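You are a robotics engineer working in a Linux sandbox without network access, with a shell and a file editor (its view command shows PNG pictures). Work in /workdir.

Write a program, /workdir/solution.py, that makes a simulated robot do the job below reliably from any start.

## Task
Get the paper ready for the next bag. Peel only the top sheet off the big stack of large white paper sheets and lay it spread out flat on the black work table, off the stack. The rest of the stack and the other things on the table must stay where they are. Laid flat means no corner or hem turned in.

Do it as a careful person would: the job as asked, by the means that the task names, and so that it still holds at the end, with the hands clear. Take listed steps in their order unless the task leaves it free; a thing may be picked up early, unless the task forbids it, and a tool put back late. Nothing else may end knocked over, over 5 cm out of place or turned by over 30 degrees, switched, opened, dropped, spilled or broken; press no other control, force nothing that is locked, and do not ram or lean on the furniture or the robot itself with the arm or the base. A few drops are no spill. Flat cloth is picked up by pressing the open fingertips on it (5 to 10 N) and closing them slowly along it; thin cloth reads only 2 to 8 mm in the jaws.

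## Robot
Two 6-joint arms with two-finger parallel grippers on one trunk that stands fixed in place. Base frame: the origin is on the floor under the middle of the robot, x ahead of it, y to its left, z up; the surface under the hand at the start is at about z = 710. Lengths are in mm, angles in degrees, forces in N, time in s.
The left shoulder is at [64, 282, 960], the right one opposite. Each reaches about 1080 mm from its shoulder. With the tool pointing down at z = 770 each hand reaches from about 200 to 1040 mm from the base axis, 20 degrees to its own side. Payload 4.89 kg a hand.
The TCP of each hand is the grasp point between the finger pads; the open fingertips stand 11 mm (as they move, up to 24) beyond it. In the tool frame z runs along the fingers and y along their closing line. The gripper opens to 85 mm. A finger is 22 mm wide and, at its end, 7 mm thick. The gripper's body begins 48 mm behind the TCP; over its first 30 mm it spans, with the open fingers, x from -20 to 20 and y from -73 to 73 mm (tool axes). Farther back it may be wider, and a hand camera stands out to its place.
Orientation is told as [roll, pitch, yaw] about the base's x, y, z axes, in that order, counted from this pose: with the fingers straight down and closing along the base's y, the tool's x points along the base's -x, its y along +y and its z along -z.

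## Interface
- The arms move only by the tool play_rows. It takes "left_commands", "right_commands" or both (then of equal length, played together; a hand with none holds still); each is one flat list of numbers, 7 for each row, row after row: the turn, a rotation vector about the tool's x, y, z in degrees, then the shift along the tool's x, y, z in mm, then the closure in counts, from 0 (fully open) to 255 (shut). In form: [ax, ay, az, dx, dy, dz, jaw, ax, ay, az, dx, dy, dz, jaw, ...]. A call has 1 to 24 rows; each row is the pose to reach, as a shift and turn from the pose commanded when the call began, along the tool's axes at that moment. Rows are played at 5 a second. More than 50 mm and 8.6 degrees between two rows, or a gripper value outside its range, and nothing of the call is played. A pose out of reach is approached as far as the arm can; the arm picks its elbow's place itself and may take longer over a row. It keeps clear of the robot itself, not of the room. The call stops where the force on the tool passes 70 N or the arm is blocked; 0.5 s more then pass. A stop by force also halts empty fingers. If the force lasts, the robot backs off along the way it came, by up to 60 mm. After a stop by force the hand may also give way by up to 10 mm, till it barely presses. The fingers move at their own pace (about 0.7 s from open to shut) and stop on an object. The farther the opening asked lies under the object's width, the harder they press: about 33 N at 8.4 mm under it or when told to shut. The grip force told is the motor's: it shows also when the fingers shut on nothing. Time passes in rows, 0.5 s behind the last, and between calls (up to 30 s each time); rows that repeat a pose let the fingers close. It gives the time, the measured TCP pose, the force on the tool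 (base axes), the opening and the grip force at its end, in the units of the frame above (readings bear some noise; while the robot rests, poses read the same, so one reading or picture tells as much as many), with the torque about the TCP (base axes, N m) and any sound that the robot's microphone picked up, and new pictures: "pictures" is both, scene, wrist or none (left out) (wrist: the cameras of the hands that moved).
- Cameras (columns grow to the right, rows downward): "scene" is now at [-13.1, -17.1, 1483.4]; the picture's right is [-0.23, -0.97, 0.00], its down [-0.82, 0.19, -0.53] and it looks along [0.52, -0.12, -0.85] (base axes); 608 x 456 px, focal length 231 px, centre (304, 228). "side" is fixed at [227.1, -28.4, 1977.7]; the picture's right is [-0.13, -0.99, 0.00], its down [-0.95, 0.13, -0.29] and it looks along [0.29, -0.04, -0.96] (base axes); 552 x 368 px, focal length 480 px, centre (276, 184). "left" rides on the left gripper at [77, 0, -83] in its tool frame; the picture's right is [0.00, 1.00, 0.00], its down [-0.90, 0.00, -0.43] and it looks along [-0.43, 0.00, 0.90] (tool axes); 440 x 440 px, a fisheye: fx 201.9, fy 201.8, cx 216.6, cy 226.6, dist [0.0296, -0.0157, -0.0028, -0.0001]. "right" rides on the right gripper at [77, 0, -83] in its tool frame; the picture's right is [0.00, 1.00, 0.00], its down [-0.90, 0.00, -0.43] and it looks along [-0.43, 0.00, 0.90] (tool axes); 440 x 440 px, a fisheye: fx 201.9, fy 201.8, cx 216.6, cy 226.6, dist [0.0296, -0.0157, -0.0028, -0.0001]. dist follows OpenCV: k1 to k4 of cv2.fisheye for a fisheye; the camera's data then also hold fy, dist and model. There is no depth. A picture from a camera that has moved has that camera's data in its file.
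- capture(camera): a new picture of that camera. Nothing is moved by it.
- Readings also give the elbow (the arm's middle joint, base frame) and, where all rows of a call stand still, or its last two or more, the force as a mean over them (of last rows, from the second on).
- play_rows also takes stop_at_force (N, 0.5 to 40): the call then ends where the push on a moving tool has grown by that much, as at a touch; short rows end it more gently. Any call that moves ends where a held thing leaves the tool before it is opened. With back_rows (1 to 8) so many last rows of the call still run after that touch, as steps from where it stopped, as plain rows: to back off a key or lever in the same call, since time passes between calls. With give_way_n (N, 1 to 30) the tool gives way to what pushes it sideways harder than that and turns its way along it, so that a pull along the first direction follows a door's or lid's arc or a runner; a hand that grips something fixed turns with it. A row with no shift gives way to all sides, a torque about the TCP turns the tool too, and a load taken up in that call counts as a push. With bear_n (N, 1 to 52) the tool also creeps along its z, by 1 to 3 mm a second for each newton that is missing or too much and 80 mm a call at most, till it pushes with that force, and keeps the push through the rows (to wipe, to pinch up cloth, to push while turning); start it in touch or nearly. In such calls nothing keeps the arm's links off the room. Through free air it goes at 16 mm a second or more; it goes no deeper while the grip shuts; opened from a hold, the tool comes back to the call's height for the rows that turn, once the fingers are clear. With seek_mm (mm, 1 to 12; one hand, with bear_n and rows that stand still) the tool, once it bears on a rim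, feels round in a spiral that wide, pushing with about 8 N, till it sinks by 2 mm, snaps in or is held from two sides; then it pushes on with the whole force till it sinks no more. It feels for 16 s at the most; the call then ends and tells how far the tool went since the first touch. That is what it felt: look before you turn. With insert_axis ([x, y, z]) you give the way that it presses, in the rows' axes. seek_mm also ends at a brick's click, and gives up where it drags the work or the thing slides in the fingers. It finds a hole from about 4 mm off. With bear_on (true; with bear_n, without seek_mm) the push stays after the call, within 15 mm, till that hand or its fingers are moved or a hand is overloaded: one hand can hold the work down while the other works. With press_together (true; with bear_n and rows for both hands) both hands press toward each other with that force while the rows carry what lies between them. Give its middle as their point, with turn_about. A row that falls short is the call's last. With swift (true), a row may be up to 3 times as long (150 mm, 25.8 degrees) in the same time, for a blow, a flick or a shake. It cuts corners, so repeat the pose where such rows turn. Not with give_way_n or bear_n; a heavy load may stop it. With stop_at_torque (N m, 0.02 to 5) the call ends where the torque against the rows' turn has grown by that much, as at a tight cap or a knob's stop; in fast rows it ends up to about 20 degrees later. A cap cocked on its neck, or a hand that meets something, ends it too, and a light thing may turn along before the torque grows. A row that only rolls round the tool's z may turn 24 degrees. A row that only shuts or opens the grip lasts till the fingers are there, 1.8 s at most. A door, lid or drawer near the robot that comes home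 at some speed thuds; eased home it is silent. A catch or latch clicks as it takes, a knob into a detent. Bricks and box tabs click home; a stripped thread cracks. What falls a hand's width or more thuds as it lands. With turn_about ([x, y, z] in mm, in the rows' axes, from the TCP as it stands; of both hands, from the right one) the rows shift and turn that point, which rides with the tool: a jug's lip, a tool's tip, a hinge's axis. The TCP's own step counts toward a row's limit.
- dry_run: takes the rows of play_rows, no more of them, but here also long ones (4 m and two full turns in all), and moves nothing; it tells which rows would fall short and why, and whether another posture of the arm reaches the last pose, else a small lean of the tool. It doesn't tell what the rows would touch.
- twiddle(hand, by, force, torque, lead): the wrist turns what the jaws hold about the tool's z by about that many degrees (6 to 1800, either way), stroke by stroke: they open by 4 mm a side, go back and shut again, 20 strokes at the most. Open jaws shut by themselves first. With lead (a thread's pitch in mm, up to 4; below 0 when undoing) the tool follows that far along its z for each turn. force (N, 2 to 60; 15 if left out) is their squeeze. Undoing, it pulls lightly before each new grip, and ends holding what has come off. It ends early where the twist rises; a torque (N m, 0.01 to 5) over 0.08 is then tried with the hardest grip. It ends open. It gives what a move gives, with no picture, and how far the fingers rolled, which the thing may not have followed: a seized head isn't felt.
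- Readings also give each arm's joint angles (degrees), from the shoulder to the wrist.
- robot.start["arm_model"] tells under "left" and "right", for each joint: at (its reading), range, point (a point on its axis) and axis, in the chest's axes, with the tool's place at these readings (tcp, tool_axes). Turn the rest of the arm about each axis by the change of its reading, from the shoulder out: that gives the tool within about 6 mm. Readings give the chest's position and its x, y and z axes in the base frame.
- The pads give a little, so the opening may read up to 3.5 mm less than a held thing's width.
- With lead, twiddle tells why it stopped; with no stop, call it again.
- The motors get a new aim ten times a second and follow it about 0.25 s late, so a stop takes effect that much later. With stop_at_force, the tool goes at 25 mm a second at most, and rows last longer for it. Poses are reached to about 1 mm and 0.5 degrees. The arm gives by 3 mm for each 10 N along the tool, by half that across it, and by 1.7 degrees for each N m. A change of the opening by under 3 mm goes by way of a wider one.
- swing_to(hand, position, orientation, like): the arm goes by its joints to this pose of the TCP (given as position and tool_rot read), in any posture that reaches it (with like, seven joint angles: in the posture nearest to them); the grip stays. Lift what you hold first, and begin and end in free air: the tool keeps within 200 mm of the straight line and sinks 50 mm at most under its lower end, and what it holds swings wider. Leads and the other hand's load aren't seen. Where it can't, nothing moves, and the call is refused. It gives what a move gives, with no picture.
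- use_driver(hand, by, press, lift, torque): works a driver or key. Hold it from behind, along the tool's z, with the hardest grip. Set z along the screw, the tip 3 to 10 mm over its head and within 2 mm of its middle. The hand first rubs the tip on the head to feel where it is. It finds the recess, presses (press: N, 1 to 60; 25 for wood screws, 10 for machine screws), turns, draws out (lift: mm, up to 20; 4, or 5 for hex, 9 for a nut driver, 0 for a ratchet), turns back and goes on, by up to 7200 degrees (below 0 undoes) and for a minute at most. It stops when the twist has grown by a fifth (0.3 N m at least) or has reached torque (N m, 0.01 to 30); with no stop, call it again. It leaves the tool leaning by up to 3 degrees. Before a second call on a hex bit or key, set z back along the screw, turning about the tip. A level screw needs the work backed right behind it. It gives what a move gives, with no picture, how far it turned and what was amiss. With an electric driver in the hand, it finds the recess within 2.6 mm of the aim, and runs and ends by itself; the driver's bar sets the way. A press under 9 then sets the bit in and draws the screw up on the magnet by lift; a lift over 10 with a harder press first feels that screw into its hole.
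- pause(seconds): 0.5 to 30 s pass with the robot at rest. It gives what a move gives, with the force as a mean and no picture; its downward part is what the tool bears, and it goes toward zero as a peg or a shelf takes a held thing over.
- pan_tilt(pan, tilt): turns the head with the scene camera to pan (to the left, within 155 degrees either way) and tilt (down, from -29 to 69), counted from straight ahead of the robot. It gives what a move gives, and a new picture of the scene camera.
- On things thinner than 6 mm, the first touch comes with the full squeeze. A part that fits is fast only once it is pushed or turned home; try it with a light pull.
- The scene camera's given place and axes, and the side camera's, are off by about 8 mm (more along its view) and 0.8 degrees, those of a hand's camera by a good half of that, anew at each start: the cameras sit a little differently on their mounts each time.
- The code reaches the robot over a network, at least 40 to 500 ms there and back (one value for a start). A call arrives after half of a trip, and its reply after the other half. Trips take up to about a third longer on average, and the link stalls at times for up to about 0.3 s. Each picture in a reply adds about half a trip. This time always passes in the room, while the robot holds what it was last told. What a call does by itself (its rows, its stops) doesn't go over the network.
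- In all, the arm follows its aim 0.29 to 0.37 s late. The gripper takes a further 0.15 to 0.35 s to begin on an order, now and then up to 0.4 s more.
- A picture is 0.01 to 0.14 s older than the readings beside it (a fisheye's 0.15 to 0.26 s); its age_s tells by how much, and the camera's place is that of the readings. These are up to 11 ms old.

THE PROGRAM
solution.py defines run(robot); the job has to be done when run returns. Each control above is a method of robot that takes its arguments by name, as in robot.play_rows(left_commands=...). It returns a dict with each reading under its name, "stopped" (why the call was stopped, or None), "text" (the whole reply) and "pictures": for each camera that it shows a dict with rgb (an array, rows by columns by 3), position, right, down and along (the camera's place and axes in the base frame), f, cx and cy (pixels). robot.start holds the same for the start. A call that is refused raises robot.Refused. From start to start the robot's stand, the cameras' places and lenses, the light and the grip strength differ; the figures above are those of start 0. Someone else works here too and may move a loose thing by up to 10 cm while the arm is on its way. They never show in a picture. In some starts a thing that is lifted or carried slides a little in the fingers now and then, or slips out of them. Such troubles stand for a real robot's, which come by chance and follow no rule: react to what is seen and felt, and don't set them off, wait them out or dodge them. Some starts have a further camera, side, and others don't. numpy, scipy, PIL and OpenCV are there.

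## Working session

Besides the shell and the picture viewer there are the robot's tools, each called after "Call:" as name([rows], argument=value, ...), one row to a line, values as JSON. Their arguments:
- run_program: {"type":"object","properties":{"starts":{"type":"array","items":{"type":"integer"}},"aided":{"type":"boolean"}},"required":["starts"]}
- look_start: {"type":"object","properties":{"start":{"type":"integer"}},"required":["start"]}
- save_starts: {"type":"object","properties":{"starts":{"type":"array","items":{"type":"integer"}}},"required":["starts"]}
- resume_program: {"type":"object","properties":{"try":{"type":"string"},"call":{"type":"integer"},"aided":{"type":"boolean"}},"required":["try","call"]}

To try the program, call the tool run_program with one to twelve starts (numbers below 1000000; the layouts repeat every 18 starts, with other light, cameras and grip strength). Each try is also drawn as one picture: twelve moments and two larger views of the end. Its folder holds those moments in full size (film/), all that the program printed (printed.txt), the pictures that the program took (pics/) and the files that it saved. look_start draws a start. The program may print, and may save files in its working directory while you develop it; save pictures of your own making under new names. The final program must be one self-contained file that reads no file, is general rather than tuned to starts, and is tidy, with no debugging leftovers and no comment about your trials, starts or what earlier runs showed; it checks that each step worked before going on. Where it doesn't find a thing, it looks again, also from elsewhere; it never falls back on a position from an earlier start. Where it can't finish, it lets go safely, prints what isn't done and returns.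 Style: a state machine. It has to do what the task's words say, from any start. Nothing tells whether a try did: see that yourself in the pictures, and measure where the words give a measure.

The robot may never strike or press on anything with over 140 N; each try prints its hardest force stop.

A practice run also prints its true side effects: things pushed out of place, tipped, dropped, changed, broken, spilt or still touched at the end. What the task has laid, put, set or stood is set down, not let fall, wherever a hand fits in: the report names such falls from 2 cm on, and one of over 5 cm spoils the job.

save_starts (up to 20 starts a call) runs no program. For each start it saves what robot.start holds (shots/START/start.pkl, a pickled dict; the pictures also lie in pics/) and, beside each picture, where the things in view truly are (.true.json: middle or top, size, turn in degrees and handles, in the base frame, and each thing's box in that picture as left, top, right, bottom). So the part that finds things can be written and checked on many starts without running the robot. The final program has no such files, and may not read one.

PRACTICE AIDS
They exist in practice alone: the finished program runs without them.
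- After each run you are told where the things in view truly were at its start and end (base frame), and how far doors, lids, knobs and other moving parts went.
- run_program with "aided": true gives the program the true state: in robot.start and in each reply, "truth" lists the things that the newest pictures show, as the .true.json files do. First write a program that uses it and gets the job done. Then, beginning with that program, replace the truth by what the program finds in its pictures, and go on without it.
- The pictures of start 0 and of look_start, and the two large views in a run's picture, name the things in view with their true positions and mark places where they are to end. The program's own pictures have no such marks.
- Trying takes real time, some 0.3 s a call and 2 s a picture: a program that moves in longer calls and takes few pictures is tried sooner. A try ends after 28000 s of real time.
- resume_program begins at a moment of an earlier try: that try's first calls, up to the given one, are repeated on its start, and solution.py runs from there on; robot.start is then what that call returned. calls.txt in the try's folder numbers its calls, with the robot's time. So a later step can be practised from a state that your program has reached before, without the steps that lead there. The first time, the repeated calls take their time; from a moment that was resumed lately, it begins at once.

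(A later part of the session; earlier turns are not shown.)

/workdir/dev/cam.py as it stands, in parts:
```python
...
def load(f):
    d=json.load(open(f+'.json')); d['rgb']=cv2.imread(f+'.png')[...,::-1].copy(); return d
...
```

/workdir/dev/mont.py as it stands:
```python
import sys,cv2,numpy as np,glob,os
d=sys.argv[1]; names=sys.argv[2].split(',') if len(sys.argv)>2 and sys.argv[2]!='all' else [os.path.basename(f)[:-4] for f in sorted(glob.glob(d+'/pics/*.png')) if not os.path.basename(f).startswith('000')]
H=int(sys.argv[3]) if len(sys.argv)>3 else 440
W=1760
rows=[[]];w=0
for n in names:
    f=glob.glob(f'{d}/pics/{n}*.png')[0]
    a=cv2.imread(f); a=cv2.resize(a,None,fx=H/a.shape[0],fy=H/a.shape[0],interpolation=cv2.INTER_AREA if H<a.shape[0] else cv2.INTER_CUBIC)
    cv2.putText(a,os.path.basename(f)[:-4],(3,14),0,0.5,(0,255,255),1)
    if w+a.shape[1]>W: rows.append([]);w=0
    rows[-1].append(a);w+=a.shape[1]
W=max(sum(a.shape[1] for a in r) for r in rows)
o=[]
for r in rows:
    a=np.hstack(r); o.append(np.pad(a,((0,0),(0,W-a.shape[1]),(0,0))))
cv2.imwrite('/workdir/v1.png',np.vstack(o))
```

View /workdir/v2.png

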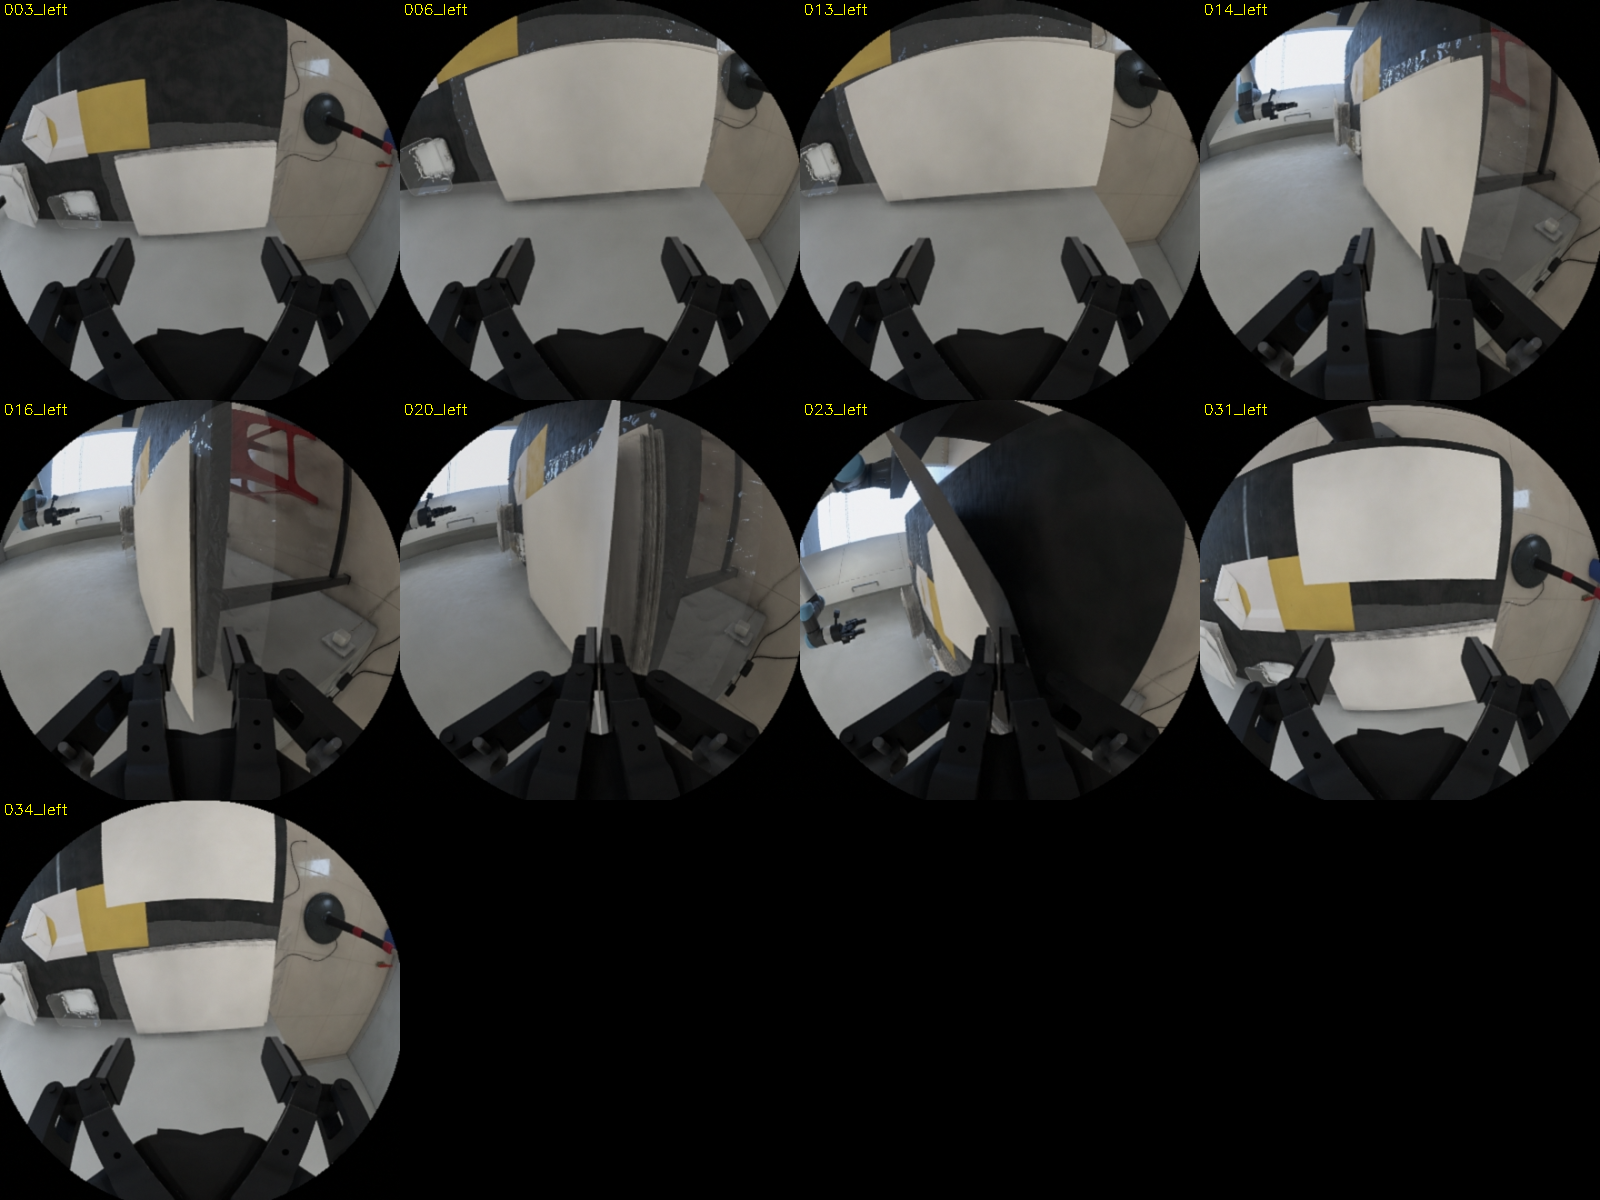

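Create /workdir/dev/main.py:
```python
"""Peel the top sheet off the paper stack and lay it flat on the table.

A pinch from above would crease paper. So the left hand slides the top sheet a
little over the stack's left side with its fingertips, takes the free edge
between its jaws, peels it up and draws the sheet, low and slowly, to the free
table in front of the stack. Lengths are in mm, angles in degrees.
"""
from collections import Counter
from dataclasses import dataclass, replace

import cv2
import numpy as np
from scipy.ndimage import gaussian_filter, gaussian_filter1d, map_coordinates
from scipy.spatial.transform import Rotation

# The robot.
TOOL_DOWN = np.diag([-1.0, 1.0, -1.0])
CAMERA_IN_TOOL = np.array([77.0, 0.0, -83.0])
TIP_LENGTH = 11.0                   # open fingertips beyond the TCP
TIP_SPREAD = 50.0                   # open fingertips to each side of the TCP
OPEN, AJAR, LOOSE, SHUT = 0, 160, 215, 255
MAX_ROWS, MAX_TURN = 24, 7.0
FAST, SLOW, CREEP = 40.0, 7.0, 2.5  # travel per row
ROUGH_TABLE_Z = 710.0
OVERVIEWS = ((600, 200, 1350), (520, 340, 1330), (640, 40, 1300), (450, 150, 1250))
LOOK_SHIFTS = ((0, 0), (-40, 50), (-20, -60))

# Handling paper.
PRESS_N = 3.0
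OVERHANG = 55.0                     # free edge that the jaws need
BITE = 10.0                         # sheet's edge behind the TCP
GRIP_TILT, CARRY_TILT, LAY_TILT = 22.0, 32.0, 30.0  # fingers below the level
PEEL_HEIGHT, LAY_HEIGHT = 56.0, 33.0                # TCP over the surface
DRAPE = 110.0                       # an overhang this long reaches the table
MARGIN_NEAR, MARGIN_LEFT = 12.0, 16.0               # sheet to the table's edges
MAX_VISITS = 8


class GiveUp(Exception):
    """A step can't be done."""


# ---------------------------------------------------------------- geometry

@dataclass(frozen=True)
class Rect:
    """A level rectangle. Its own axes point away from the robot and to the left."""
    centre: np.ndarray
    yaw: float
    half: np.ndarray

    @property
    def axes(self):
        c, s = np.cos(np.radians(self.yaw)), np.sin(np.radians(self.yaw))
        return np.array([[c, s], [-s, c]])

    def world(self, local):
        return self.centre + np.asarray(local, float) @ self.axes

    def local(self, world):
        return (np.asarray(world, float) - self.centre) @ self.axes.T

    def shifted(self, away, left):
        return replace(self, centre=self.world([away, left]))

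    def corners(self, inset=0.0):
        return self.world(np.array([[1, 1], [-1, 1], [-1, -1], [1, -1]]) * (self.half - inset))

    def inside(self, inset=15.0):
        """A grid of points that covers the rectangle."""
        a, b = self.half - inset
        return self.world(grid(np.linspace(-a, a, 13), np.linspace(-b, b, 19)).reshape(-1, 2))

    def distance(self, points):
        return np.linalg.norm(np.maximum(np.abs(self.local(points)) - self.half, 0), axis=-1)

    def overlaps(self, other):
        return bool((other.distance(self.inside(0)) == 0).any())

    def offset(self, other):
        """How far the corners lie from those of another rectangle, at the most."""
        return np.linalg.norm(self.corners() - replace(other, half=self.half).corners(), axis=1).max()

    def outline(self, spacing):
        """Points along the four sides and their outward normals, in own axes."""
        points, normals = [], []
        for normal in np.array([[1, 0], [-1, 0], [0, 1], [0, -1]], float):
            along = np.abs(normal[::-1])
            end = along @ self.half - spacing
            for t in np.linspace(-end, end, int(2 * end / spacing) + 1):
                points.append(normal * self.half + t * along)
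                normals.append(normal)
        return np.array(points), np.array(normals)


def grid(xs, ys):
    return np.stack(np.meshgrid(xs, ys, indexing="ij"), axis=-1).astype(float)


def at(point, z):
    return np.array([point[0], point[1], z], float)


def attitude(roll=0.0, pitch=0.0, yaw=0.0):
    return Rotation.from_euler("xyz", [roll, pitch, yaw], degrees=True).as_matrix() @ TOOL_DOWN


def from_the_left(tilt, yaw):
    """Fingers pointing to the right and down by tilt, one above the other."""
    return attitude(roll=tilt - 90.0, yaw=yaw)


# ------------------------------------------------------------------ vision

class View:
    """A picture of the hand camera, read as whiteness at points of the room."""

    def __init__(self, picture):
        self.camera = picture
        self.white = gaussian_filter(np.asarray(picture["rgb"], float), (0.7, 0.7, 0)).min(axis=2) + 5

    def sample(self, points, height):
        """Whiteness at points on a level or on a height function; NaN where unseen."""
        cam = self.camera
        z = height(points) if callable(height) else np.full(points.shape[:-1], height)
        ray = (np.concatenate([points, z[..., None]], axis=-1) - cam["position"]) \
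            @ np.array([cam["right"], cam["down"], cam["along"]]).T
        radius = np.hypot(ray[..., 0], ray[..., 1]) + 1e-9
        angle = np.arctan2(radius, ray[..., 2])
        scale = angle * (1 + sum(k * angle ** (2 * i + 2) for i, k in enumerate(cam["dist"]))) / radius
        col = cam["cx"] + cam["f"] * scale * ray[..., 0]
        row = cam["cy"] + cam["fy"] * scale * ray[..., 1]
        rows, cols = self.white.shape
        in_lens = (angle < 1.25) & (np.hypot(col - cols / 2, row - rows / 2) < 0.48 * cols)
        above_fingers = row < cam["cy"] + 0.1 * cam["fy"]
        return np.where(in_lens & above_fingers, map_coordinates(self.white, [row, col], order=1), np.nan)

    def level(self, rect, height):
        """Median whiteness of a rectangle, or NaN if it is out of view."""
        values = self.sample(rect.inside(), height)
        return np.nanmedian(values) if np.isfinite(values).any() else np.nan


def find_stack(view, z):
    """The largest plain white rectangle that has the size of a large sheet."""
    cell = 4.0
    points = grid(np.arange(200, 1250, cell), np.arange(-700, 900, cell))
    white = np.nan_to_num(view.sample(points, z), nan=1.0)
    slope = np.hypot(*np.gradient(gaussian_filter(np.log(white), 1.0)))
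    found = []
    for level in np.linspace(0.55, 0.95, 9) * np.percentile(white, 99):
        for steepest in (0.012, 0.025, 1.0):
            mask = cv2.morphologyEx(np.uint8((white > level) & (slope < steepest)), cv2.MORPH_OPEN,
                                    np.ones((5, 5), np.uint8))
            for contour in cv2.findContours(mask, cv2.RETR_LIST, cv2.CHAIN_APPROX_SIMPLE)[0]:
                box = points[0, 0] + cell * cv2.boxPoints(cv2.minAreaRect(contour))[:, ::-1]
                short, long = sorted((box[1] - box[0], box[2] - box[1]), key=np.linalg.norm)
                size = np.linalg.norm([short, long], axis=1)
                if not (230 < size[0] < 400 and 370 < size[1] < 600):
                    continue
                yaw = (np.degrees(np.arctan2(short[1], short[0])) + 90) % 180 - 90
                rect = Rect(box.mean(axis=0), yaw, size / 2)
                if cv2.contourArea(contour) * cell ** 2 > 0.9 * size.prod() and view.level(rect, z) > level:
                    found.append(rect)
    for rect in sorted(found, key=lambda r: -r.half.prod()):
        fit = fit_outline(view, rect, z)
        if fit:
            return fit.rect
    return None


@dataclass(frozen=True)
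class Fit:
    rect: Rect
    support: float      # share of the visible outline on which a straight edge shows


def fit_outline(view, rect, height, ignore=None):
    """Fit a rectangle to the edges of white paper near it; None if they aren't there.

    Edges over the rectangle `ignore`, where white lies on white, are left out.
    """
    paper = view.level(rect, height)
    for reach in (26, 14, 8):
        points, normals = rect.outline(8.0)
        steps = np.arange(-reach - 6, reach + 7.0)
        profile = view.sample(rect.world(points[:, None] + steps[:, None] * normals[:, None]), height)
        usable = np.isfinite(profile).all(axis=1)
        if ignore:
            usable &= ignore.distance(rect.world(points)) > 15
        if usable.sum() < 15:
            return None
        points, normals, profile = points[usable], normals[usable], profile[usable] / paper
        profile = gaussian_filter1d(profile, 1.0, axis=1)
        inner, outer = profile[:, :-8], profile[:, 8:]
        drop = np.where(inner > 0.7, (inner - outer) / inner, 0)
        edge = steps[4:-4][np.argmax(np.where(inner > 0.7, profile[:, 2:-6] - profile[:, 6:-2], 0), axis=1)]
        clear = drop.max(axis=1) > 0.05
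        lever = np.radians(points[:, 0] * normals[:, 1] - points[:, 1] * normals[:, 0])
        model = np.column_stack([normals, lever, np.abs(normals)])
        weight = clear * 1.0
        for spread in (12, 8, 5, 3, 2, 2):
            normal_matrix = model.T @ (model * weight[:, None]) + np.diag([1e-3, 1e-3, 1e-2, 0.3, 0.3])
            change = np.linalg.solve(normal_matrix, model.T @ (weight * edge))
            miss = edge - model @ change
            weight = clear / (1 + (miss / spread) ** 2) ** 2
        rect = Rect(rect.world(change[:2]), rect.yaw + change[2], rect.half + change[3:])
    good = clear & (np.abs(miss) < 3.5)
    inside = view.sample(rect.inside(), height)
    filled = (inside[np.isfinite(inside)] > 0.6 * paper).mean() > 0.95
    if good.mean() < 0.6 or np.abs(normals[good]).sum(axis=0).min() < 3 or not filled:
        return None
    return Fit(rect, good.mean())


def search_sheet(view, stack, height):
    """Rough place of the sheet by the outline that shows off the stack, else the stack's."""
    cell, band = 5.0, 16.0
    points = grid(np.arange(-950, 450, cell), np.arange(-750, 650, cell)) + stack.centre
    white = view.sample(points, height) / view.level(stack, height)
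    white_on_white = stack.distance(points) < 18
    shifts = grid(np.arange(-112, 24, 2), np.arange(-60, 44, 2)).astype(int)
    best, best_score = stack, 5
    for turn in range(-36, 37, 3):
        rect = replace(stack, yaw=stack.yaw + turn)
        outline, normals = rect.outline(24.0)
        cells = [np.round((rect.world(outline + side * normals) - points[0, 0]) / cell).astype(int)
                 + shifts[:, :, None] for side in (-band, band)]
        inner, outer = (white[c[..., 0], c[..., 1]] for c in cells)
        unknown = white_on_white[cells[1][..., 0], cells[1][..., 1]] | np.isnan(inner + outer)
        edge = (inner > 0.75) & (outer < 0.92 * inner)
        score = (np.where(unknown, 0, np.where(edge, 1, -1)) - (inner < 0.6)).sum(axis=-1)
        score = gaussian_filter(score.astype(float), 0.6)
        index = np.unravel_index(score.argmax(), score.shape)
        if score[index] > best_score:
            best, best_score = replace(rect, centre=stack.centre + cell * shifts[index]), score[index]
    return best if best.offset(stack) > 25 else stack


def find_bare_table(view, stack, z):
    """The middle of the widest black patch in front of the stack."""
    cell = 5.0
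    points = stack.shifted(-stack.half[0], 0).world(grid(np.arange(-500, 0, cell), np.arange(-300, 300, cell)))
    black = np.pad(view.sample(points, z) < 0.42 * view.level(stack, z), 1)
    room = cv2.distanceTransform(np.uint8(black), cv2.DIST_L2, 5)[1:-1, 1:-1] * cell
    return points[np.unravel_index(room.argmax(), room.shape)] if room.max() > 80 else None


def find_table_corner(view, bare, z):
    """The table's near left corner and direction, as a rectangle of no size."""
    angles = np.radians(np.arange(40, 240, 1.0))
    rays = np.column_stack([np.cos(angles), np.sin(angles)])
    steps = np.arange(0, 600, 1.0)
    profile = view.sample(bare + steps[:, None] * rays[:, None], z)
    rises = profile[:, 16:] > 1.6 * profile[:, :-16]
    rim = []
    for ray, values, rise in zip(rays, profile, rises):
        if rise.any():
            first = rise.argmax()
            slope = np.nan_to_num(np.diff(gaussian_filter1d(values[first:first + 32], 1.5)))
            rim.append(ray * (first + slope.argmax() + 0.5))
    if len(rim) < 60:
        return None
    best, best_score = None, 0
    for yaw in np.arange(-30, 30, 0.2):
        frame = Rect(bare, yaw, np.zeros(2))
        lines = []
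        for distances in (frame.local(bare + np.array(rim)) * [-1, 1]).T:
            distances = distances[distances > 50]
            votes = np.exp(-((distances[:, None] - distances) / 2.5) ** 2)
            lines.append(max(zip(votes.sum(axis=1), votes @ distances / votes.sum(axis=1)), default=(0, 0)))
        (near_votes, near), (left_votes, left) = lines
        if min(near_votes, left_votes) > 15 and near_votes + left_votes > best_score:
            best, best_score = frame.shifted(-near, left), near_votes + left_votes
    return best


# --------------------------------------------------------------------- arm

class Hand:
    """The left hand, moved in the base frame."""

    def __init__(self, robot):
        self.robot = robot
        self.reading = robot.start
        self.jaw = OPEN

    @property
    def position(self):
        return np.array(self.reading["left_position"], float)

    @property
    def rotation(self):
        return attitude(*self.reading["left_tool_rot"])

    @property
    def width(self):
        return self.reading["left_grip_width"]

    def move(self, position=None, rotation=None, jaw=None, step=FAST, settle=1, **options):
        """Go along a straight line. False if the move was stopped on the way."""
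        position = self.position if position is None else position
        rotation = self.rotation if rotation is None else rotation
        self.jaw = self.jaw if jaw is None else jaw
        while True:
            shift = self.rotation.T @ (position - self.position)
            turn = Rotation.from_matrix(self.rotation.T @ rotation).as_rotvec(degrees=True)
            count = int(max(np.linalg.norm(shift) / step, np.linalg.norm(turn) / MAX_TURN)) + 1
            shares = np.minimum(np.arange(1, count + settle + 1) / count, 1)[:MAX_ROWS]
            rows = [float(value) for s in shares for value in (*(s * turn), *(s * shift), self.jaw)]
            before = self.position
            self.reading = self.robot.play_rows(left_commands=rows, **options)
            if self.reading["stopped"]:
                return False
            if shares[-1] == 1:
                return True
            if np.linalg.norm(self.position - before) < 0.5 * shares[-1] * np.linalg.norm(shift):
                return False

    def reach(self, position, rotation=None, jaw=None, **options):
        """Move, and tell whether the hand got there."""
        return self.move(position, rotation, jaw, **options) and np.linalg.norm(self.position - position) < 10

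    def rise(self, z):
        if self.position[2] < z:
            self.move(at(self.position, z), step=FAST / 2)

    def look(self, camera_position=None, pitch=0.0):
        """A picture from where the hand is, or with its camera brought to a place."""
        if camera_position is not None:
            rotation = attitude(pitch=pitch)
            self.move(np.asarray(camera_position, float) - rotation @ CAMERA_IN_TOOL, rotation, OPEN, settle=3)
        return View(self.robot.capture(camera="left")["pictures"]["left"])

    def touch(self, point, yaw, highest, lowest):
        """Set the open fingertips on a surface between two heights; its height, or None."""
        rotation = attitude(yaw=yaw)
        if not (self.reach(at(point, highest + 70), rotation, OPEN)
                and self.reach(at(point, highest + TIP_LENGTH), rotation, step=FAST / 2)):
            return None
        if self.move(at(point, lowest + TIP_LENGTH), rotation, step=CREEP, stop_at_force=PRESS_N):
            return None
        self.move(settle=4, bear_n=PRESS_N)
        return self.position[2] - TIP_LENGTH


# ----------------------------------------------------------- state machine

class Job:
    """Each state does one step, checks it and returns the next state."""

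    def __init__(self, robot):
        self.hand = Hand(robot)
        self.table_z = self.stack_z = self.empty_width = None
        self.stack = self.sheet = None      # the stack's top, and the top sheet
        self.bare = None                    # a free point of the table
        self.corner = None                  # the table's near left corner
        self.spot = None                    # where the sheet is to lie
        self.outline_support = 0.0
        self.jaws_at_edge = False
        self.undone = "the top sheet is still on the stack"

    def run(self):
        state, visits = self.survey, Counter()
        try:
            while state:
                visits[state] += 1
                if visits[state] > MAX_VISITS:
                    raise GiveUp(f"no progress at the step {state.__name__}")
                state = state()
        except (GiveUp, self.hand.robot.Refused) as reason:
            print(f"Not done: {self.undone} ({reason}).")
            self.clear_hand()

    # Finding things.

    def survey(self):
        """Find the stack and the free table from high above."""
        self.hand.move(jaw=SHUT, settle=3)
        self.empty_width = self.hand.width
        for viewpoint in OVERVIEWS:
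            view = self.hand.look(viewpoint, pitch=-3)
            self.stack = find_stack(view, ROUGH_TABLE_Z + 30)
            self.bare = find_bare_table(view, self.stack, ROUGH_TABLE_Z) if self.stack else None
            if self.bare is not None:
                return self.measure_table
        raise GiveUp("no stack with free table in front of it is in sight")

    def measure_table(self):
        """Feel the table's height and find its edges."""
        self.table_z = self.hand.touch(self.bare, 0, ROUGH_TABLE_Z + 30, ROUGH_TABLE_Z - 30)
        self.hand.rise(ROUGH_TABLE_Z + 150)
        if self.table_z is None:
            return self.survey
        for shift in LOOK_SHIFTS:
            view = self.hand.look(at(self.bare + shift, self.table_z + 420))
            self.corner = find_table_corner(view, self.bare, self.table_z)
            if self.corner:
                return self.measure_stack
        return self.survey

    def measure_stack(self):
        """Feel the stack's height, measure its top and choose the spot for the sheet."""
        self.stack_z = self.hand.touch(self.stack.world([-50, 0]), self.stack.yaw,
                                       self.table_z + 80, self.table_z)
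        self.hand.rise(self.table_z + 150)
        if self.stack_z is None or self.stack_z < self.table_z + 10:
            return self.survey
        for shift in LOOK_SHIFTS:
            fit = fit_outline(self.look_at_stack(shift), self.stack, self.stack_z)
            if fit:
                self.stack = self.sheet = fit.rect
                return self.choose_spot
        self.sheet = self.stack
        return self.choose_spot

    def choose_spot(self):
        """The sheet goes square into the table's near left corner, clear of the stack."""
        depth, length = self.stack.half
        self.spot = replace(self.corner, half=self.stack.half).shifted(depth + MARGIN_NEAR, -length - MARGIN_LEFT)
        if self.stack.distance(self.spot.inside(0)).min() < 20:
            raise GiveUp("there is no room in front of the stack")
        return self.decide

    def locate_sheet(self):
        """Look for the sheet where it should be, else search for it from high above."""
        if self.confirm_sheet(LOOK_SHIFTS[0]):
            return self.decide
        for viewpoint, shift in zip(OVERVIEWS, LOOK_SHIFTS):
            view = self.hand.look(viewpoint, pitch=-3)
            self.sheet = search_sheet(view, self.stack, self.draped)
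            if self.sheet is self.stack:
                return self.survey
            if self.confirm_sheet(shift):
                return self.decide
        raise GiveUp("the sheet's outline can't be made out")

    def decide(self):
        """Choose the next step by where the sheet lies."""
        away, left = self.stack.local(self.sheet.centre)
        if away < -1.15 * self.stack.half[0]:
            self.undone = "the sheet isn't laid in its place on the table"
            return self.inspect if self.in_place() else self.nudge
        self.undone = "the top sheet is still on the stack"
        ready = abs(away) < 30 and -10 < left - OVERHANG < 20 and abs(self.sheet.yaw - self.stack.yaw) < 8
        return self.grip_edge if ready else self.free_edge

    # Moving the sheet.

    def free_edge(self):
        """Slide the top sheet until its left edge stands over the stack's side."""
        goal = self.stack.shifted(0, OVERHANG)
        away, left = self.stack.local(self.sheet.centre)
        depth, length = self.stack.half
        self.slide(goal, [max(-30, 40 - depth - away), length - TIP_SPREAD - 20 - max(left, OVERHANG)],
                   self.stack_z)
        return self.locate_sheet

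    def grip_edge(self):
        """Come in from the left, one finger under the free edge, and shut the jaws."""
        hand, rotation = self.hand, from_the_left(GRIP_TILT, self.sheet.yaw)
        if not hand.reach(at(self.edge(self.sheet, 50), self.stack_z + 105), rotation, AJAR, settle=3):
            raise GiveUp("the sheet's edge is out of reach")
        fit = fit_outline(hand.look(), self.sheet, self.draped, self.stack)
        if not fit or np.abs(self.sheet.local(self.edge(fit.rect, 0)) - [0, self.sheet.half[1]]).max() > 15:
            hand.rise(self.stack_z + 150)
            return self.locate_sheet
        self.jaws_at_edge = True
        z = self.stack_z + 5
        if not (hand.reach(at(self.edge(self.sheet, 45), z), rotation, step=FAST / 2)
                and hand.reach(at(self.edge(self.sheet, -BITE), z), rotation, step=SLOW, stop_at_force=5)):
            return self.let_go
        hand.move(at(self.edge(self.sheet, -BITE - 2), z + 12), rotation, SHUT, step=CREEP, settle=3)
        return self.peel if self.holding() else self.let_go

    def peel(self):
        """Lift the edge, the fingers following the curve of the paper."""
        lifted = self.hand.reach(at(self.edge(self.sheet, -BITE - 10), self.stack_z + PEEL_HEIGHT),
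                                 from_the_left(CARRY_TILT, self.sheet.yaw), step=SLOW)
        return self.carry if lifted and self.holding() else self.lay_down

    def carry(self):
        """Draw the sheet off the stack to its spot, checking the hold on the way."""
        start, end = self.sheet, self.spot
        for share, z in ((1 / 3, self.stack_z), (2 / 3, self.stack_z), (1, self.table_z + 10)):
            self.sheet = replace(start, centre=start.centre + share * (end.centre - start.centre),
                                 yaw=start.yaw + share * (end.yaw - start.yaw))
            arrived = self.hand.reach(at(self.edge(self.sheet, -BITE - 12), z + PEEL_HEIGHT),
                                      from_the_left(CARRY_TILT, self.sheet.yaw), step=SLOW, settle=0)
            if not (arrived and self.holding()):
                break
        return self.lay_down

    def lay_down(self):
        """Lower the held edge to just over what lies below, drawing the sheet straight."""
        if self.holding():
            hand = self.hand
            surface = self.stack_z if self.stack.distance(hand.position[:2]) < 70 else self.table_z
            hand.move(at(hand.position[:2] + 9 * self.sheet.axes[1], surface + LAY_HEIGHT),
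                      from_the_left(LAY_TILT, self.sheet.yaw), step=SLOW / 2, settle=5, stop_at_force=8)
        return self.let_go

    def let_go(self):
        """Open a little and draw the fingers out from under the edge."""
        hand = self.hand
        hand.move(jaw=min(hand.jaw, LOOSE), settle=2)
        hand.move(hand.position + at(60 * self.sheet.axes[1], 0), step=SLOW)
        self.jaws_at_edge = False
        hand.rise(self.stack_z + 130)
        return self.locate_sheet

    def nudge(self):
        """Slide the sheet, which lies on the table, to its spot."""
        towards_robot = self.spot.local(self.sheet.centre)[0] > 30
        self.slide(self.spot, [50 - self.spot.half[0] if towards_robot else 0, 50], self.table_z)
        return self.locate_sheet

    def inspect(self):
        """Check that the sheet is spread out with all its corners, and the stack in place."""
        self.undone = "the sheet doesn't lie flat"
        for shift in LOOK_SHIFTS:
            if self.lies_flat(self.look_at_table(shift)):
                break
        else:
            raise GiveUp("its outline is not that of a spread sheet")
        self.undone = "the sheet is laid, but the stack isn't where it was"
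        for viewpoint in OVERVIEWS:
            fit = fit_outline(self.hand.look(viewpoint, pitch=-3), self.stack, self.stack_z)
            if fit:
                print("Done: the top sheet lies flat on the table, off the stack.")
                return None
        raise GiveUp("its outline doesn't show there")

    # Helpers of the states.

    def draped(self, points):
        """Height of a sheet that lies on the stack and hangs over its sides."""
        sag = np.minimum(self.stack.distance(points) / DRAPE, 1) ** 3
        return self.stack_z - sag * (self.stack_z - self.table_z)

    @staticmethod
    def edge(sheet, beyond):
        """The middle of a sheet's left edge, or a point farther out."""
        return sheet.world([0, sheet.half[1] + beyond])

    def holding(self):
        return self.hand.jaw == SHUT and self.hand.width > self.empty_width + 0.5

    def in_place(self):
        """The sheet is near its spot and wholly within the table's edges."""
        margins = self.corner.local(self.sheet.corners()) * [1, -1]
        return self.sheet.offset(self.spot) < 25 and margins.min() > 5

    def look_at_stack(self, shift):
        return self.hand.look(at(self.stack.world([-70, 30]) + shift, self.stack_z + 330), pitch=-10)

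    def look_at_table(self, shift):
        return self.hand.look(at(self.bare + shift, self.table_z + 420))

    def confirm_sheet(self, shift):
        """Measure the sheet from nearby, starting from where it is thought to be."""
        on_stack = self.sheet.overlaps(self.stack)
        near_stack = self.stack.local(self.sheet.centre)[0] > -self.stack.half[0]
        view = self.look_at_stack(shift) if near_stack else self.look_at_table(shift)
        fit = fit_outline(view, self.sheet, self.draped if on_stack else self.table_z, self.stack)
        if fit:
            self.sheet = fit.rect
        return bool(fit)

    def lies_flat(self, view):
        fit = fit_outline(view, self.sheet, self.table_z, self.stack)
        if not fit:
            return False
        corners = view.sample(fit.rect.corners(inset=9), self.table_z) / view.level(fit.rect, self.table_z)
        full_size = np.abs(fit.rect.half / self.stack.half - 1).max() < 0.05
        return fit.support > 0.85 and full_size and (corners > 0.7).all()

    def slide(self, goal, point, surface):
        """Press lightly on a point of the sheet and move the sheet to a goal."""
        hand = self.hand
        if hand.touch(self.sheet.world(point), self.sheet.yaw, surface + 20, surface - 8) is not None:
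            hand.move(at(goal.world(point), hand.position[2]), attitude(yaw=goal.yaw), step=SLOW, bear_n=PRESS_N)
            self.sheet = goal
        hand.rise(self.stack_z + 70)

    def clear_hand(self):
        """Set down what is held and take the hand away from the work."""
        try:
            if self.jaws_at_edge:
                self.lay_down()
                self.let_go()
            self.hand.rise(ROUGH_TABLE_Z + 220)
        except self.hand.robot.Refused as reason:
            print(f"The hand could not be taken clear ({reason}).")


def run(robot):
    Job(robot).run()
```

```text
New file created successfully at /workdir/dev/main.py
```

```bash
cd /workdir/dev; cat > off.py <<'E'
import sys,glob,time,re,warnings
from cam import load
from main import *
def f(r): return None if r is None else f'({r.centre[0]:.1f},{r.centre[1]:.1f},{r.yaw:.1f}|{2*r.half[0]:.0f}x{2*r.half[1]:.0f})'
off={1:(50,-100),2:(0,-50),3:(0,0),4:(50,-100),5:(0,-50),6:(0,0),7:(50,-100),8:(0,-50)}
for i in range(1,9):
    fs=[x[:-4] for x in sorted(glob.glob(f'../runs/005_start{i}/pics/*_left.png'))][1:]
    V=[View(load(x)) for x in fs]; o=np.array(off[i])
    rel=lambda r: None if r is None else replace(r,centre=r.centre-o)
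    t=time.time(); S=find_stack(V[0],740); t1=time.time()-t
    bare=find_bare_table(V[0],S,710)
    F=fit_outline(V[1],S,746.5); S2=F.rect
    dr=lambda p: 746.5-np.minimum(S2.distance(p)/DRAPE,1)**3*36.5
    F2=fit_outline(V[2],S2.shifted(0,55),dr,S2)
    F3=fit_outline(V[3],F2.rect,dr,S2)
    t=time.time(); c=search_sheet(V[2],S2,dr); c0=search_sheet(V[0],S2,dr); c1=search_sheet(V[8],S2,dr); t2=time.time()-t
    F4=fit_outline(V[7],c1,710,S2)
    print(i,'S',f(rel(S)),'bare',(bare-o).round(),'S2',f(rel(S2)),round(F.support,2),'slid',f(rel(F2.rect)),round(F2.support,2),'side',F3 and (f(rel(F3.rect)),round(F3.support,2)))
    print('    search',f(rel(c)),c0 is S2,f(rel(c1)),'laid',F4 and (f(rel(F4.rect)),round(F4.support,2)),round(t1,2),round(t2,2))
E
python3 off.py
```

```text
Traceback (most recent call last):
  File "/workdir/dev/off.py", line 11, in <module>
    bare=find_bare_table(V[0],S,710)
  File "/workdir/dev/main.py", line 243, in find_bare_table
    points = stack.shifted(-stack.half[0], 0).world(grid(np.arange(-500, 0, cell), np.arange(-300, 300, cell)))
             ^^^^^^^^^^^^^
AttributeError: 'NoneType' object has no attribute 'shifted'
```

```bash
cd /workdir/dev; cat > off2.py <<'E'
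import glob
from cam import load
from main import *
import main
ims=[]
for i in range(1,9):
    fs=[x[:-4] for x in sorted(glob.glob(f'../runs/005_start{i}/pics/*_left.png'))][1:]
    v=View(load(fs[0]))
    pts=grid(np.arange(1250,200,-3),np.arange(800,-400,-3))
    w=np.nan_to_num(v.sample(pts,740))
    S=find_stack(v,740); print(i,S)
    ims.append(np.uint8(np.clip(w,0,255)))
cv2.imwrite('../v1.png',np.vstack([np.hstack(ims[:4]),np.hstack(ims[4:])]))
E
python3 off2.py
```

```text
1 None
2 Rect(centre=array([827.52154605, 209.11124119]), yaw=np.float64(5.135380188966915), half=array([144.51459341, 233.67672365]))
3 None
4 None
5 None
6 None
7 None
8 Rect(centre=array([830.80726797, 203.11698362]), yaw=np.float64(6.308917564363906), half=array([144.07141255, 235.52224772]))
```

View /workdir/v1.png

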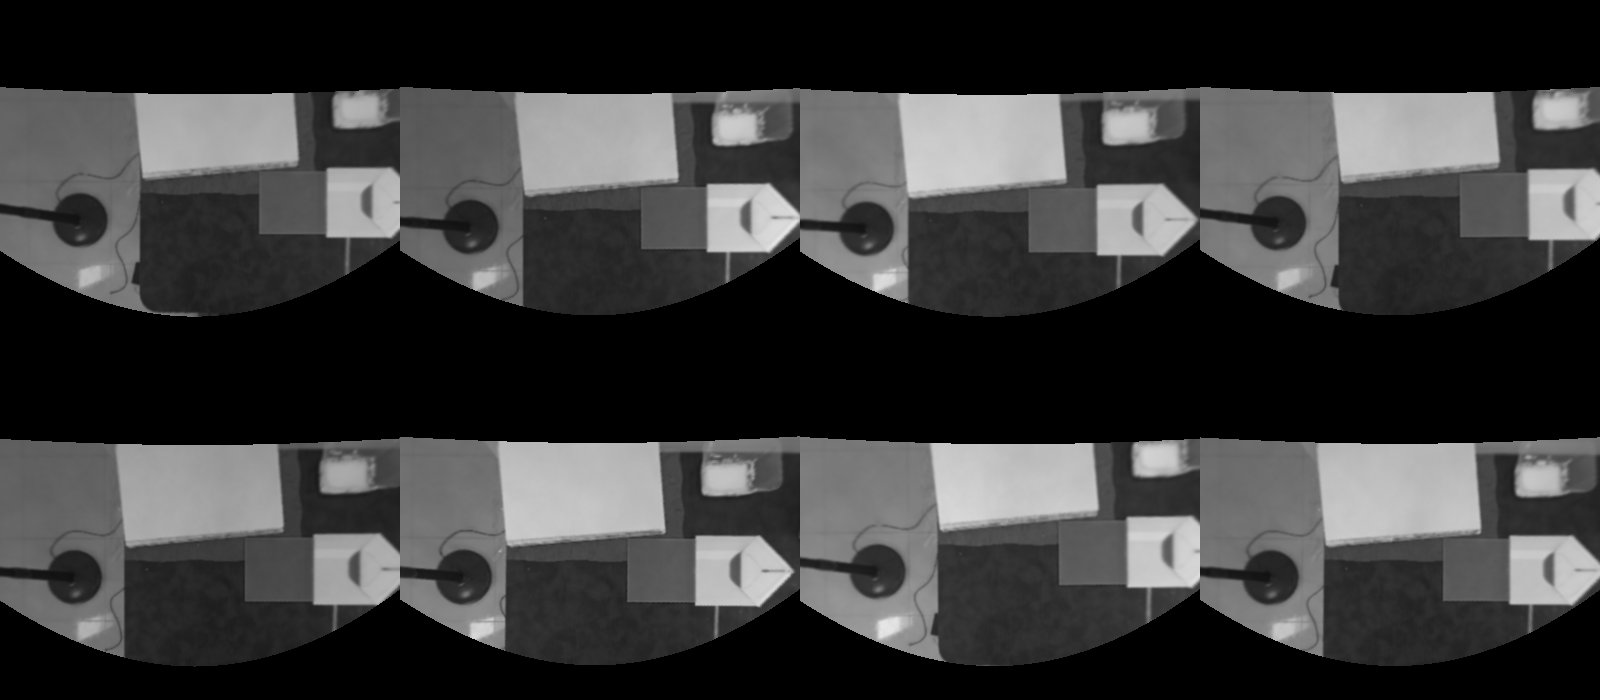

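```bash
cd /workdir/dev; python3 - <<'E'
s=open('main.py').read()
s=s.replace("OVERVIEWS = ((600, 200, 1350), (520, 340, 1330), (640, 40, 1300), (450, 150, 1250))","OVERVIEWS = ((620, 200, 1360), (540, 340, 1380), (680, 60, 1280), (450, 150, 1380))")
s=s.replace("pitch=-3","pitch=-7")
open('main.py','w').write(s)
E
cat > dbg.py <<'E'


# ---- development wrapper
LOG=open('log.txt','w')
def log(*a): print(*a,file=LOG,flush=True)
def fr(r): return None if r is None else f'({r.centre[0]:.0f},{r.centre[1]:.0f},{r.yaw:.1f}|{2*r.half[0]:.0f}x{2*r.half[1]:.0f})'
def true_sheet(rd):
    for t in rd.get('truth',[]) or []:
        if t['name']=='paper sheet':
            C=np.array(t['corners']); v=C[1]-C[0]+C[2]-C[3]; c=C.mean(0)
            return f"TRUE({c[0]:.0f},{c[1]:.0f},{np.degrees(np.arctan2(-v[0],v[1])):.1f}) z{C[:,2].astype(int).tolist()} top{t['top_z']:.0f}"
    return ''
HOOK={}
def wrap(name):
    f=getattr(Job,name)
    def g(self):
        if name in HOOK: HOOK.pop(name)(self)
        n=f(self); h=self.hand
        log(f"{h.reading['clock']:5.1f} {name:13s} sheet{fr(self.sheet)} {true_sheet(h.reading)} tcp{h.position.round().astype(int).tolist()} w{h.width}",
            {'survey':(fr(self.stack),self.bare),'measure_table':(self.table_z,fr(self.corner)),'measure_stack':self.stack_z,'choose_spot':fr(self.spot)}.get(name,''))
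        return n
    g.__name__=name; setattr(Job,name,g)
for n in 'survey measure_table measure_stack choose_spot locate_sheet free_edge grip_edge peel carry lay_down let_go nudge inspect'.split(): wrap(n)
_mv=Hand.move
def mv(self,*a,**k):
    ok=_mv(self,*a,**k)
    if not ok and k.get('stop_at_force')!=PRESS_N: log('   STOP',self.reading['stopped'])
    for l in self.reading['text'].split('\n'):
        if not l.startswith(('left','right','clock','chest','head','stopped in')): log('   NOTE',l[:200])
    return ok
Hand.move=mv
_fo=fit_outline
def fit_outline(*a,**k):
    r=_fo(*a,**k); log('      fit',r and (fr(r.rect),round(float(r.support),2))); return r
E
cat main.py dbg.py > ../solution.py
```

```text
(no output)
```

Call:
run_program(starts=[9,10,11,12], aided=true)

```text
start 9: the program ran to its end; ended at 117 s after 44 calls; force stops 0; side effects: none; picture: runs/006_start9/film.png
truly, at the start (base frame, mm): paper sheet middle [848.0, 258.0, 747.0]; black work table top [609.0, -100.0, 710.0], turned -90.0 degrees; unfinished paper bag middle [598.0, -235.0, 712.0]; yellow card former middle [598.0, -108.0, 711.0], turned 0.0 degrees; clear plastic wrap middle [742.0, 261.0, 707.0]; wad of paper middle [841.0, 263.0, 737.0], turned -84.0 degrees; wad of paper middle [847.0, 257.0, 743.0], turned -85.0 degrees; wad of paper middle [844.0, 257.0, 730.0], turned -85.0 degrees; wad of paper middle [839.0, 262.0, 723.0], turned -84.0 degrees; wrapped wad of paper middle [842.0, 244.0, 714.0], turned -85.0 degrees; clear paste tub middle [884.0, -188.0, 745.0], turned -88.0 degrees; paper bag middle [772.0, -498.0, 790.0]; bamboo paste brush middle [518.0, -535.0, 715.0], turned 88.0 degrees
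truly, at the end (base frame, mm): paper sheet middle [419.0, 250.0, 710.0]; black work table top [609.0, -100.0, 710.0], turned -90.0 degrees; unfinished paper bag middle [598.0, -235.0, 712.0]; yellow card former middle [598.0, -108.0, 711.0], turned 0.0 degrees; clear paste tub middle [884.0, -188.0, 745.0], turned -88.0 degrees; paper bag middle [772.0, -498.0, 790.0]; bamboo paste brush middle [518.0, -535.0, 715.0], turned 88.0 degrees
Done: the top sheet lies flat on the table, off the stack.

start 10: the program ran to its end; ended at 105 s after 44 calls; force stops 0; side effects: none; picture: runs/006_start10/film.png
truly, at the start (base frame, mm): paper sheet middle [898.0, 158.0, 747.0]; black work table top [659.0, -200.0, 710.0], turned -90.0 degrees; paper bag middle [822.0, -598.0, 790.0]; unfinished paper bag middle [648.0, -335.0, 712.0]; paper bag middle [858.0, -628.0, 793.0]; paper bag middle [878.0, -607.0, 786.0], turned 83.0 degrees; paper bag middle [867.0, -605.0, 769.0], turned 81.0 degrees; paper bag middle [875.0, -613.0, 780.0], turned 84.0 degrees; paper bag middle [879.0, -612.0, 774.0], turned 83.0 degrees; paper bag middle [865.0, -615.0, 763.0], turned 83.0 degrees; bamboo paste brush middle [568.0, -635.0, 715.0], turned 88.0 degrees; paper bag middle [870.0, -617.0, 758.0], turned 82.0 degrees; paper bag middle [864.0, -627.0, 746.0], turned 86.0 degrees; paper bag middle [871.0, -629.0, 752.0], turned 86.0 degrees; paper bag middle [862.0, -630.0, 741.0], turned 85.0 degrees; paper bag middle [860.0, -629.0, 735.0], turned 84.0 degrees
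truly, at the end (base frame, mm): paper sheet middle [464.0, 152.0, 710.0]; black work table top [659.0, -200.0, 710.0], turned -90.0 degrees; paper bag middle [822.0, -598.0, 790.0]; unfinished paper bag middle [648.0, -335.0, 712.0]; paper bag middle [858.0, -628.0, 793.0]; paper bag middle [878.0, -607.0, 786.0], turned 83.0 degrees; paper bag middle [867.0, -605.0, 769.0], turned 81.0 degrees; paper bag middle [879.0, -612.0, 774.0], turned 83.0 degrees; paper bag middle [865.0, -615.0, 763.0], turned 83.0 degrees; bamboo paste brush middle [568.0, -635.0, 715.0], turned 88.0 degrees; paper bag middle [864.0, -627.0, 746.0], turned 86.0 degrees; paper bag middle [871.0, -629.0, 752.0], turned 86.0 degrees; paper bag middle [862.0, -630.0, 741.0], turned 85.0 degrees; paper bag middle [860.0, -629.0, 735.0], turned 84.0 degrees; yellow card former middle [648.0, -208.0, 711.0], turned 0.0 degrees; paper bag middle [858.0, -632.0, 730.0], turned 84.0 degrees
Done: the top sheet lies flat on the table, off the stack.

start 11: the program ran to its end; ended at 94 s after 44 calls; force stops 0; side effects: none; picture: runs/006_start11/film.png
truly, at the start (base frame, mm): paper sheet middle [848.0, 208.0, 747.0]; black work table top [609.0, -150.0, 710.0], turned -90.0 degrees; clear plastic wrap middle [742.0, 211.0, 707.0]; wad of paper middle [847.0, 207.0, 743.0], turned -85.0 degrees; wad of paper middle [841.0, 213.0, 737.0], turned -84.0 degrees; yellow card former middle [598.0, -158.0, 711.0], turned 0.0 degrees; wad of paper middle [844.0, 207.0, 730.0], turned -85.0 degrees; wad of paper middle [839.0, 212.0, 723.0], turned -84.0 degrees; unfinished paper bag middle [598.0, -285.0, 712.0]; wrapped wad of paper middle [842.0, 194.0, 714.0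], turned -85.0 degrees
truly, at the end (base frame, mm): paper sheet middle [413.0, 204.0, 710.0]; black work table top [609.0, -150.0, 710.0], turned -90.0 degrees; yellow card former middle [598.0, -158.0, 711.0], turned 0.0 degrees; unfinished paper bag middle [598.0, -285.0, 712.0]
Done: the top sheet lies flat on the table, off the stack.

start 12: the program ran to its end; ended at 102 s after 44 calls; force stops 0; side effects: none; picture: runs/006_start12/film.png
truly, at the start (base frame, mm): paper sheet middle [898.0, 158.0, 747.0]; black work table top [659.0, -200.0, 710.0], turned -90.0 degrees; unfinished paper bag middle [648.0, -335.0, 712.0]; clear plastic wrap middle [792.0, 161.0, 707.0]; yellow card former middle [648.0, -208.0, 711.0], turned 0.0 degrees; wad of paper middle [891.0, 163.0, 737.0], turned -84.0 degrees; wad of paper middle [897.0, 157.0, 743.0], turned -85.0 degrees; wad of paper middle [894.0, 157.0, 730.0], turned -85.0 degrees; wad of paper middle [889.0, 162.0, 723.0], turned -84.0 degrees; wrapped wad of paper middle [892.0, 144.0, 714.0], turned -85.0 degrees; paper bag middle [822.0, -598.0, 790.0]; clear paste tub middle [934.0, -288.0, 745.0], turned -88.0 degrees; bamboo paste brush middle [568.0, -635.0, 715.0], turned 88.0 degrees
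truly, at the end (base frame, mm): paper sheet middle [458.0, 150.0, 710.0]; black work table top [659.0, -200.0, 710.0], turned -90.0 degrees; unfinished paper bag middle [648.0, -335.0, 712.0]; yellow card former middle [648.0, -208.0, 711.0], turned 0.0 degrees; paper bag middle [822.0, -598.0, 790.0]; clear paste tub middle [934.0, -288.0, 745.0], turned -88.0 degrees; bamboo paste brush middle [568.0, -635.0, 715.0], turned 88.0 degrees
Done: the top sheet lies flat on the table, off the stack.
```

```bash
cd /workdir; ls runs/006_start9; cat runs/006_start9/log.txt; for i in 10 11 12; do grep -E "measure_|choose|let_go|nudge" runs/006_start$i/log.txt; done; python3 dev/mont.py runs/006_start9 all 400
```

```text
calls.txt
film
film.png
log.txt
pics
printed.txt
solution.py
      fit ('(844,250,5.2|316x481)', 0.97)
  6.2 survey        sheetNone TRUE(848,258,5.0) z[747, 747, 747, 747] top747 tcp[706, 200, 1287] w84.9 ('(844,250,5.2|316x481)', array([445.83969284, 283.58304228]))
 24.7 measure_table sheetNone TRUE(848,258,5.0) z[747, 747, 747, 747] top747 tcp[522, 284, 1048] w84.9 (np.float64(709.8), '(238,494,-0.0|0x0)')
      fit ('(844,251,5.2|307x476)', 0.97)
 43.2 measure_stack sheet(844,251,5.2|307x476) TRUE(848,258,5.0) z[746, 746, 746, 746] top746 tcp[861, 274, 1010] w84.5 746.8
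 43.2 choose_spot   sheet(844,251,5.2|307x476) TRUE(848,258,5.0) z[746, 746, 746, 746] top746 tcp[861, 274, 1010] w84.5 (403,240,-0.0|307x476)
 58.4 free_edge     sheet(839,305,5.2|307x476) TRUE(843,310,5.3) z[746, 743, 743, 746] top746 tcp[797, 415, 817] w84.7 
      fit ('(834,301,5.1|313x476)', 0.98)
 61.5 locate_sheet  sheet(834,301,5.1|313x476) TRUE(843,310,5.3) z[746, 743, 743, 746] top746 tcp[863, 274, 1007] w84.7 
      fit ('(846,302,5.4|313x476)', 1.0)
 75.4 grip_edge     sheet(834,301,5.1|313x476) TRUE(845,309,5.5) z[746, 764, 762, 746] top769 tcp[814, 527, 764] w1.9 
 77.8 peel          sheet(834,301,5.1|313x476) TRUE(845,306,5.7) z[746, 802, 801, 746] top808 tcp[814, 518, 802] w1.9 
 93.3 carry         sheet(403,240,-0.0|313x476) TRUE(421,245,2.1) z[711, 761, 785, 710] top785 tcp[404, 456, 776] w1.9 
 97.4 lay_down      sheet(403,240,-0.0|313x476) TRUE(419,247,1.7) z[711, 732, 749, 710] top749 tcp[403, 464, 743] w1.9 
105.3 let_go        sheet(403,240,-0.0|313x476) TRUE(419,250,1.7) z[711, 710, 710, 710] top711 tcp[404, 524, 877] w13.6 
      fit ('(417,242,1.6|302x474)', 1.0)
108.8 locate_sheet  sheet(417,242,1.6|302x474) TRUE(419,250,1.7) z[711, 710, 710, 710] top711 tcp[523, 285, 1046] w85.1 
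      fit ('(417,242,1.5|302x474)', 1.0)
      fit ('(840,249,5.1|311x476)', 0.95)
115.6 inspect       sheet(417,242,1.6|302x474) TRUE(419,250,1.7) z[711, 710, 710, 710] top711 tcp[706, 198, 1287] w85.1 
 22.3 measure_table sheetNone TRUE(898,158,5.0) z[747, 747, 747, 747] top747 tcp[564, 197, 1047] w85.1 (np.float64(709.8), '(290,395,-0.0|0x0)')
 38.8 measure_stack sheet(893,154,5.3|302x469) TRUE(898,158,5.0) z[746, 746, 746, 746] top746 tcp[908, 177, 1009] w85.1 746.5
 38.8 choose_spot   sheet(893,154,5.3|302x469) TRUE(898,158,5.0) z[746, 746, 746, 746] top746 tcp[908, 177, 1009] w85.1 (453,145,-0.0|302x469)
 96.1 let_go        sheet(453,145,-0.0|294x469) TRUE(464,152,1.7) z[711, 710, 710, 710] top711 tcp[453, 427, 877] w13.6 
 20.0 measure_table sheetNone TRUE(848,208,5.0) z[747, 747, 747, 747] top747 tcp[533, 251, 1050] w85.1 (np.float64(709.9), '(248,442,-0.6|0x0)')
 35.0 measure_stack sheet(844,203,4.8|294x457) TRUE(848,207,5.0) z[746, 746, 746, 746] top746 tcp[858, 226, 1009] w85.1 746.9
 35.0 choose_spot   sheet(844,203,4.8|294x457) TRUE(848,207,5.0) z[746, 746, 746, 746] top746 tcp[858, 226, 1009] w85.1 (405,196,-0.6|294x457)
 86.7 let_go        sheet(405,196,-0.6|288x457) TRUE(413,204,1.8) z[711, 710, 710, 710] top711 tcp[408, 472, 877] w13.9 
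 22.1 measure_table sheetNone TRUE(898,158,5.0) z[747, 747, 747, 747] top747 tcp[572, 211, 1046] w85.4 (np.float64(709.8), '(294,409,-0.4|0x0)')
 38.3 measure_stack sheet(898,164,4.6|307x477) TRUE(898,158,5.0) z[746, 746, 746, 746] top746 tcp[916, 183, 1008] w85.4 746.4
 38.3 choose_spot   sheet(898,164,4.6|307x477) TRUE(898,158,5.0) z[746, 746, 746, 746] top746 tcp[916, 183, 1008] w85.4 (458,153,-0.4|307x477)
 93.4 let_go        sheet(458,153,-0.4|302x477) TRUE(458,150,0.6) z[711, 710, 710, 710] top711 tcp[458, 438, 877] w13.6 
```

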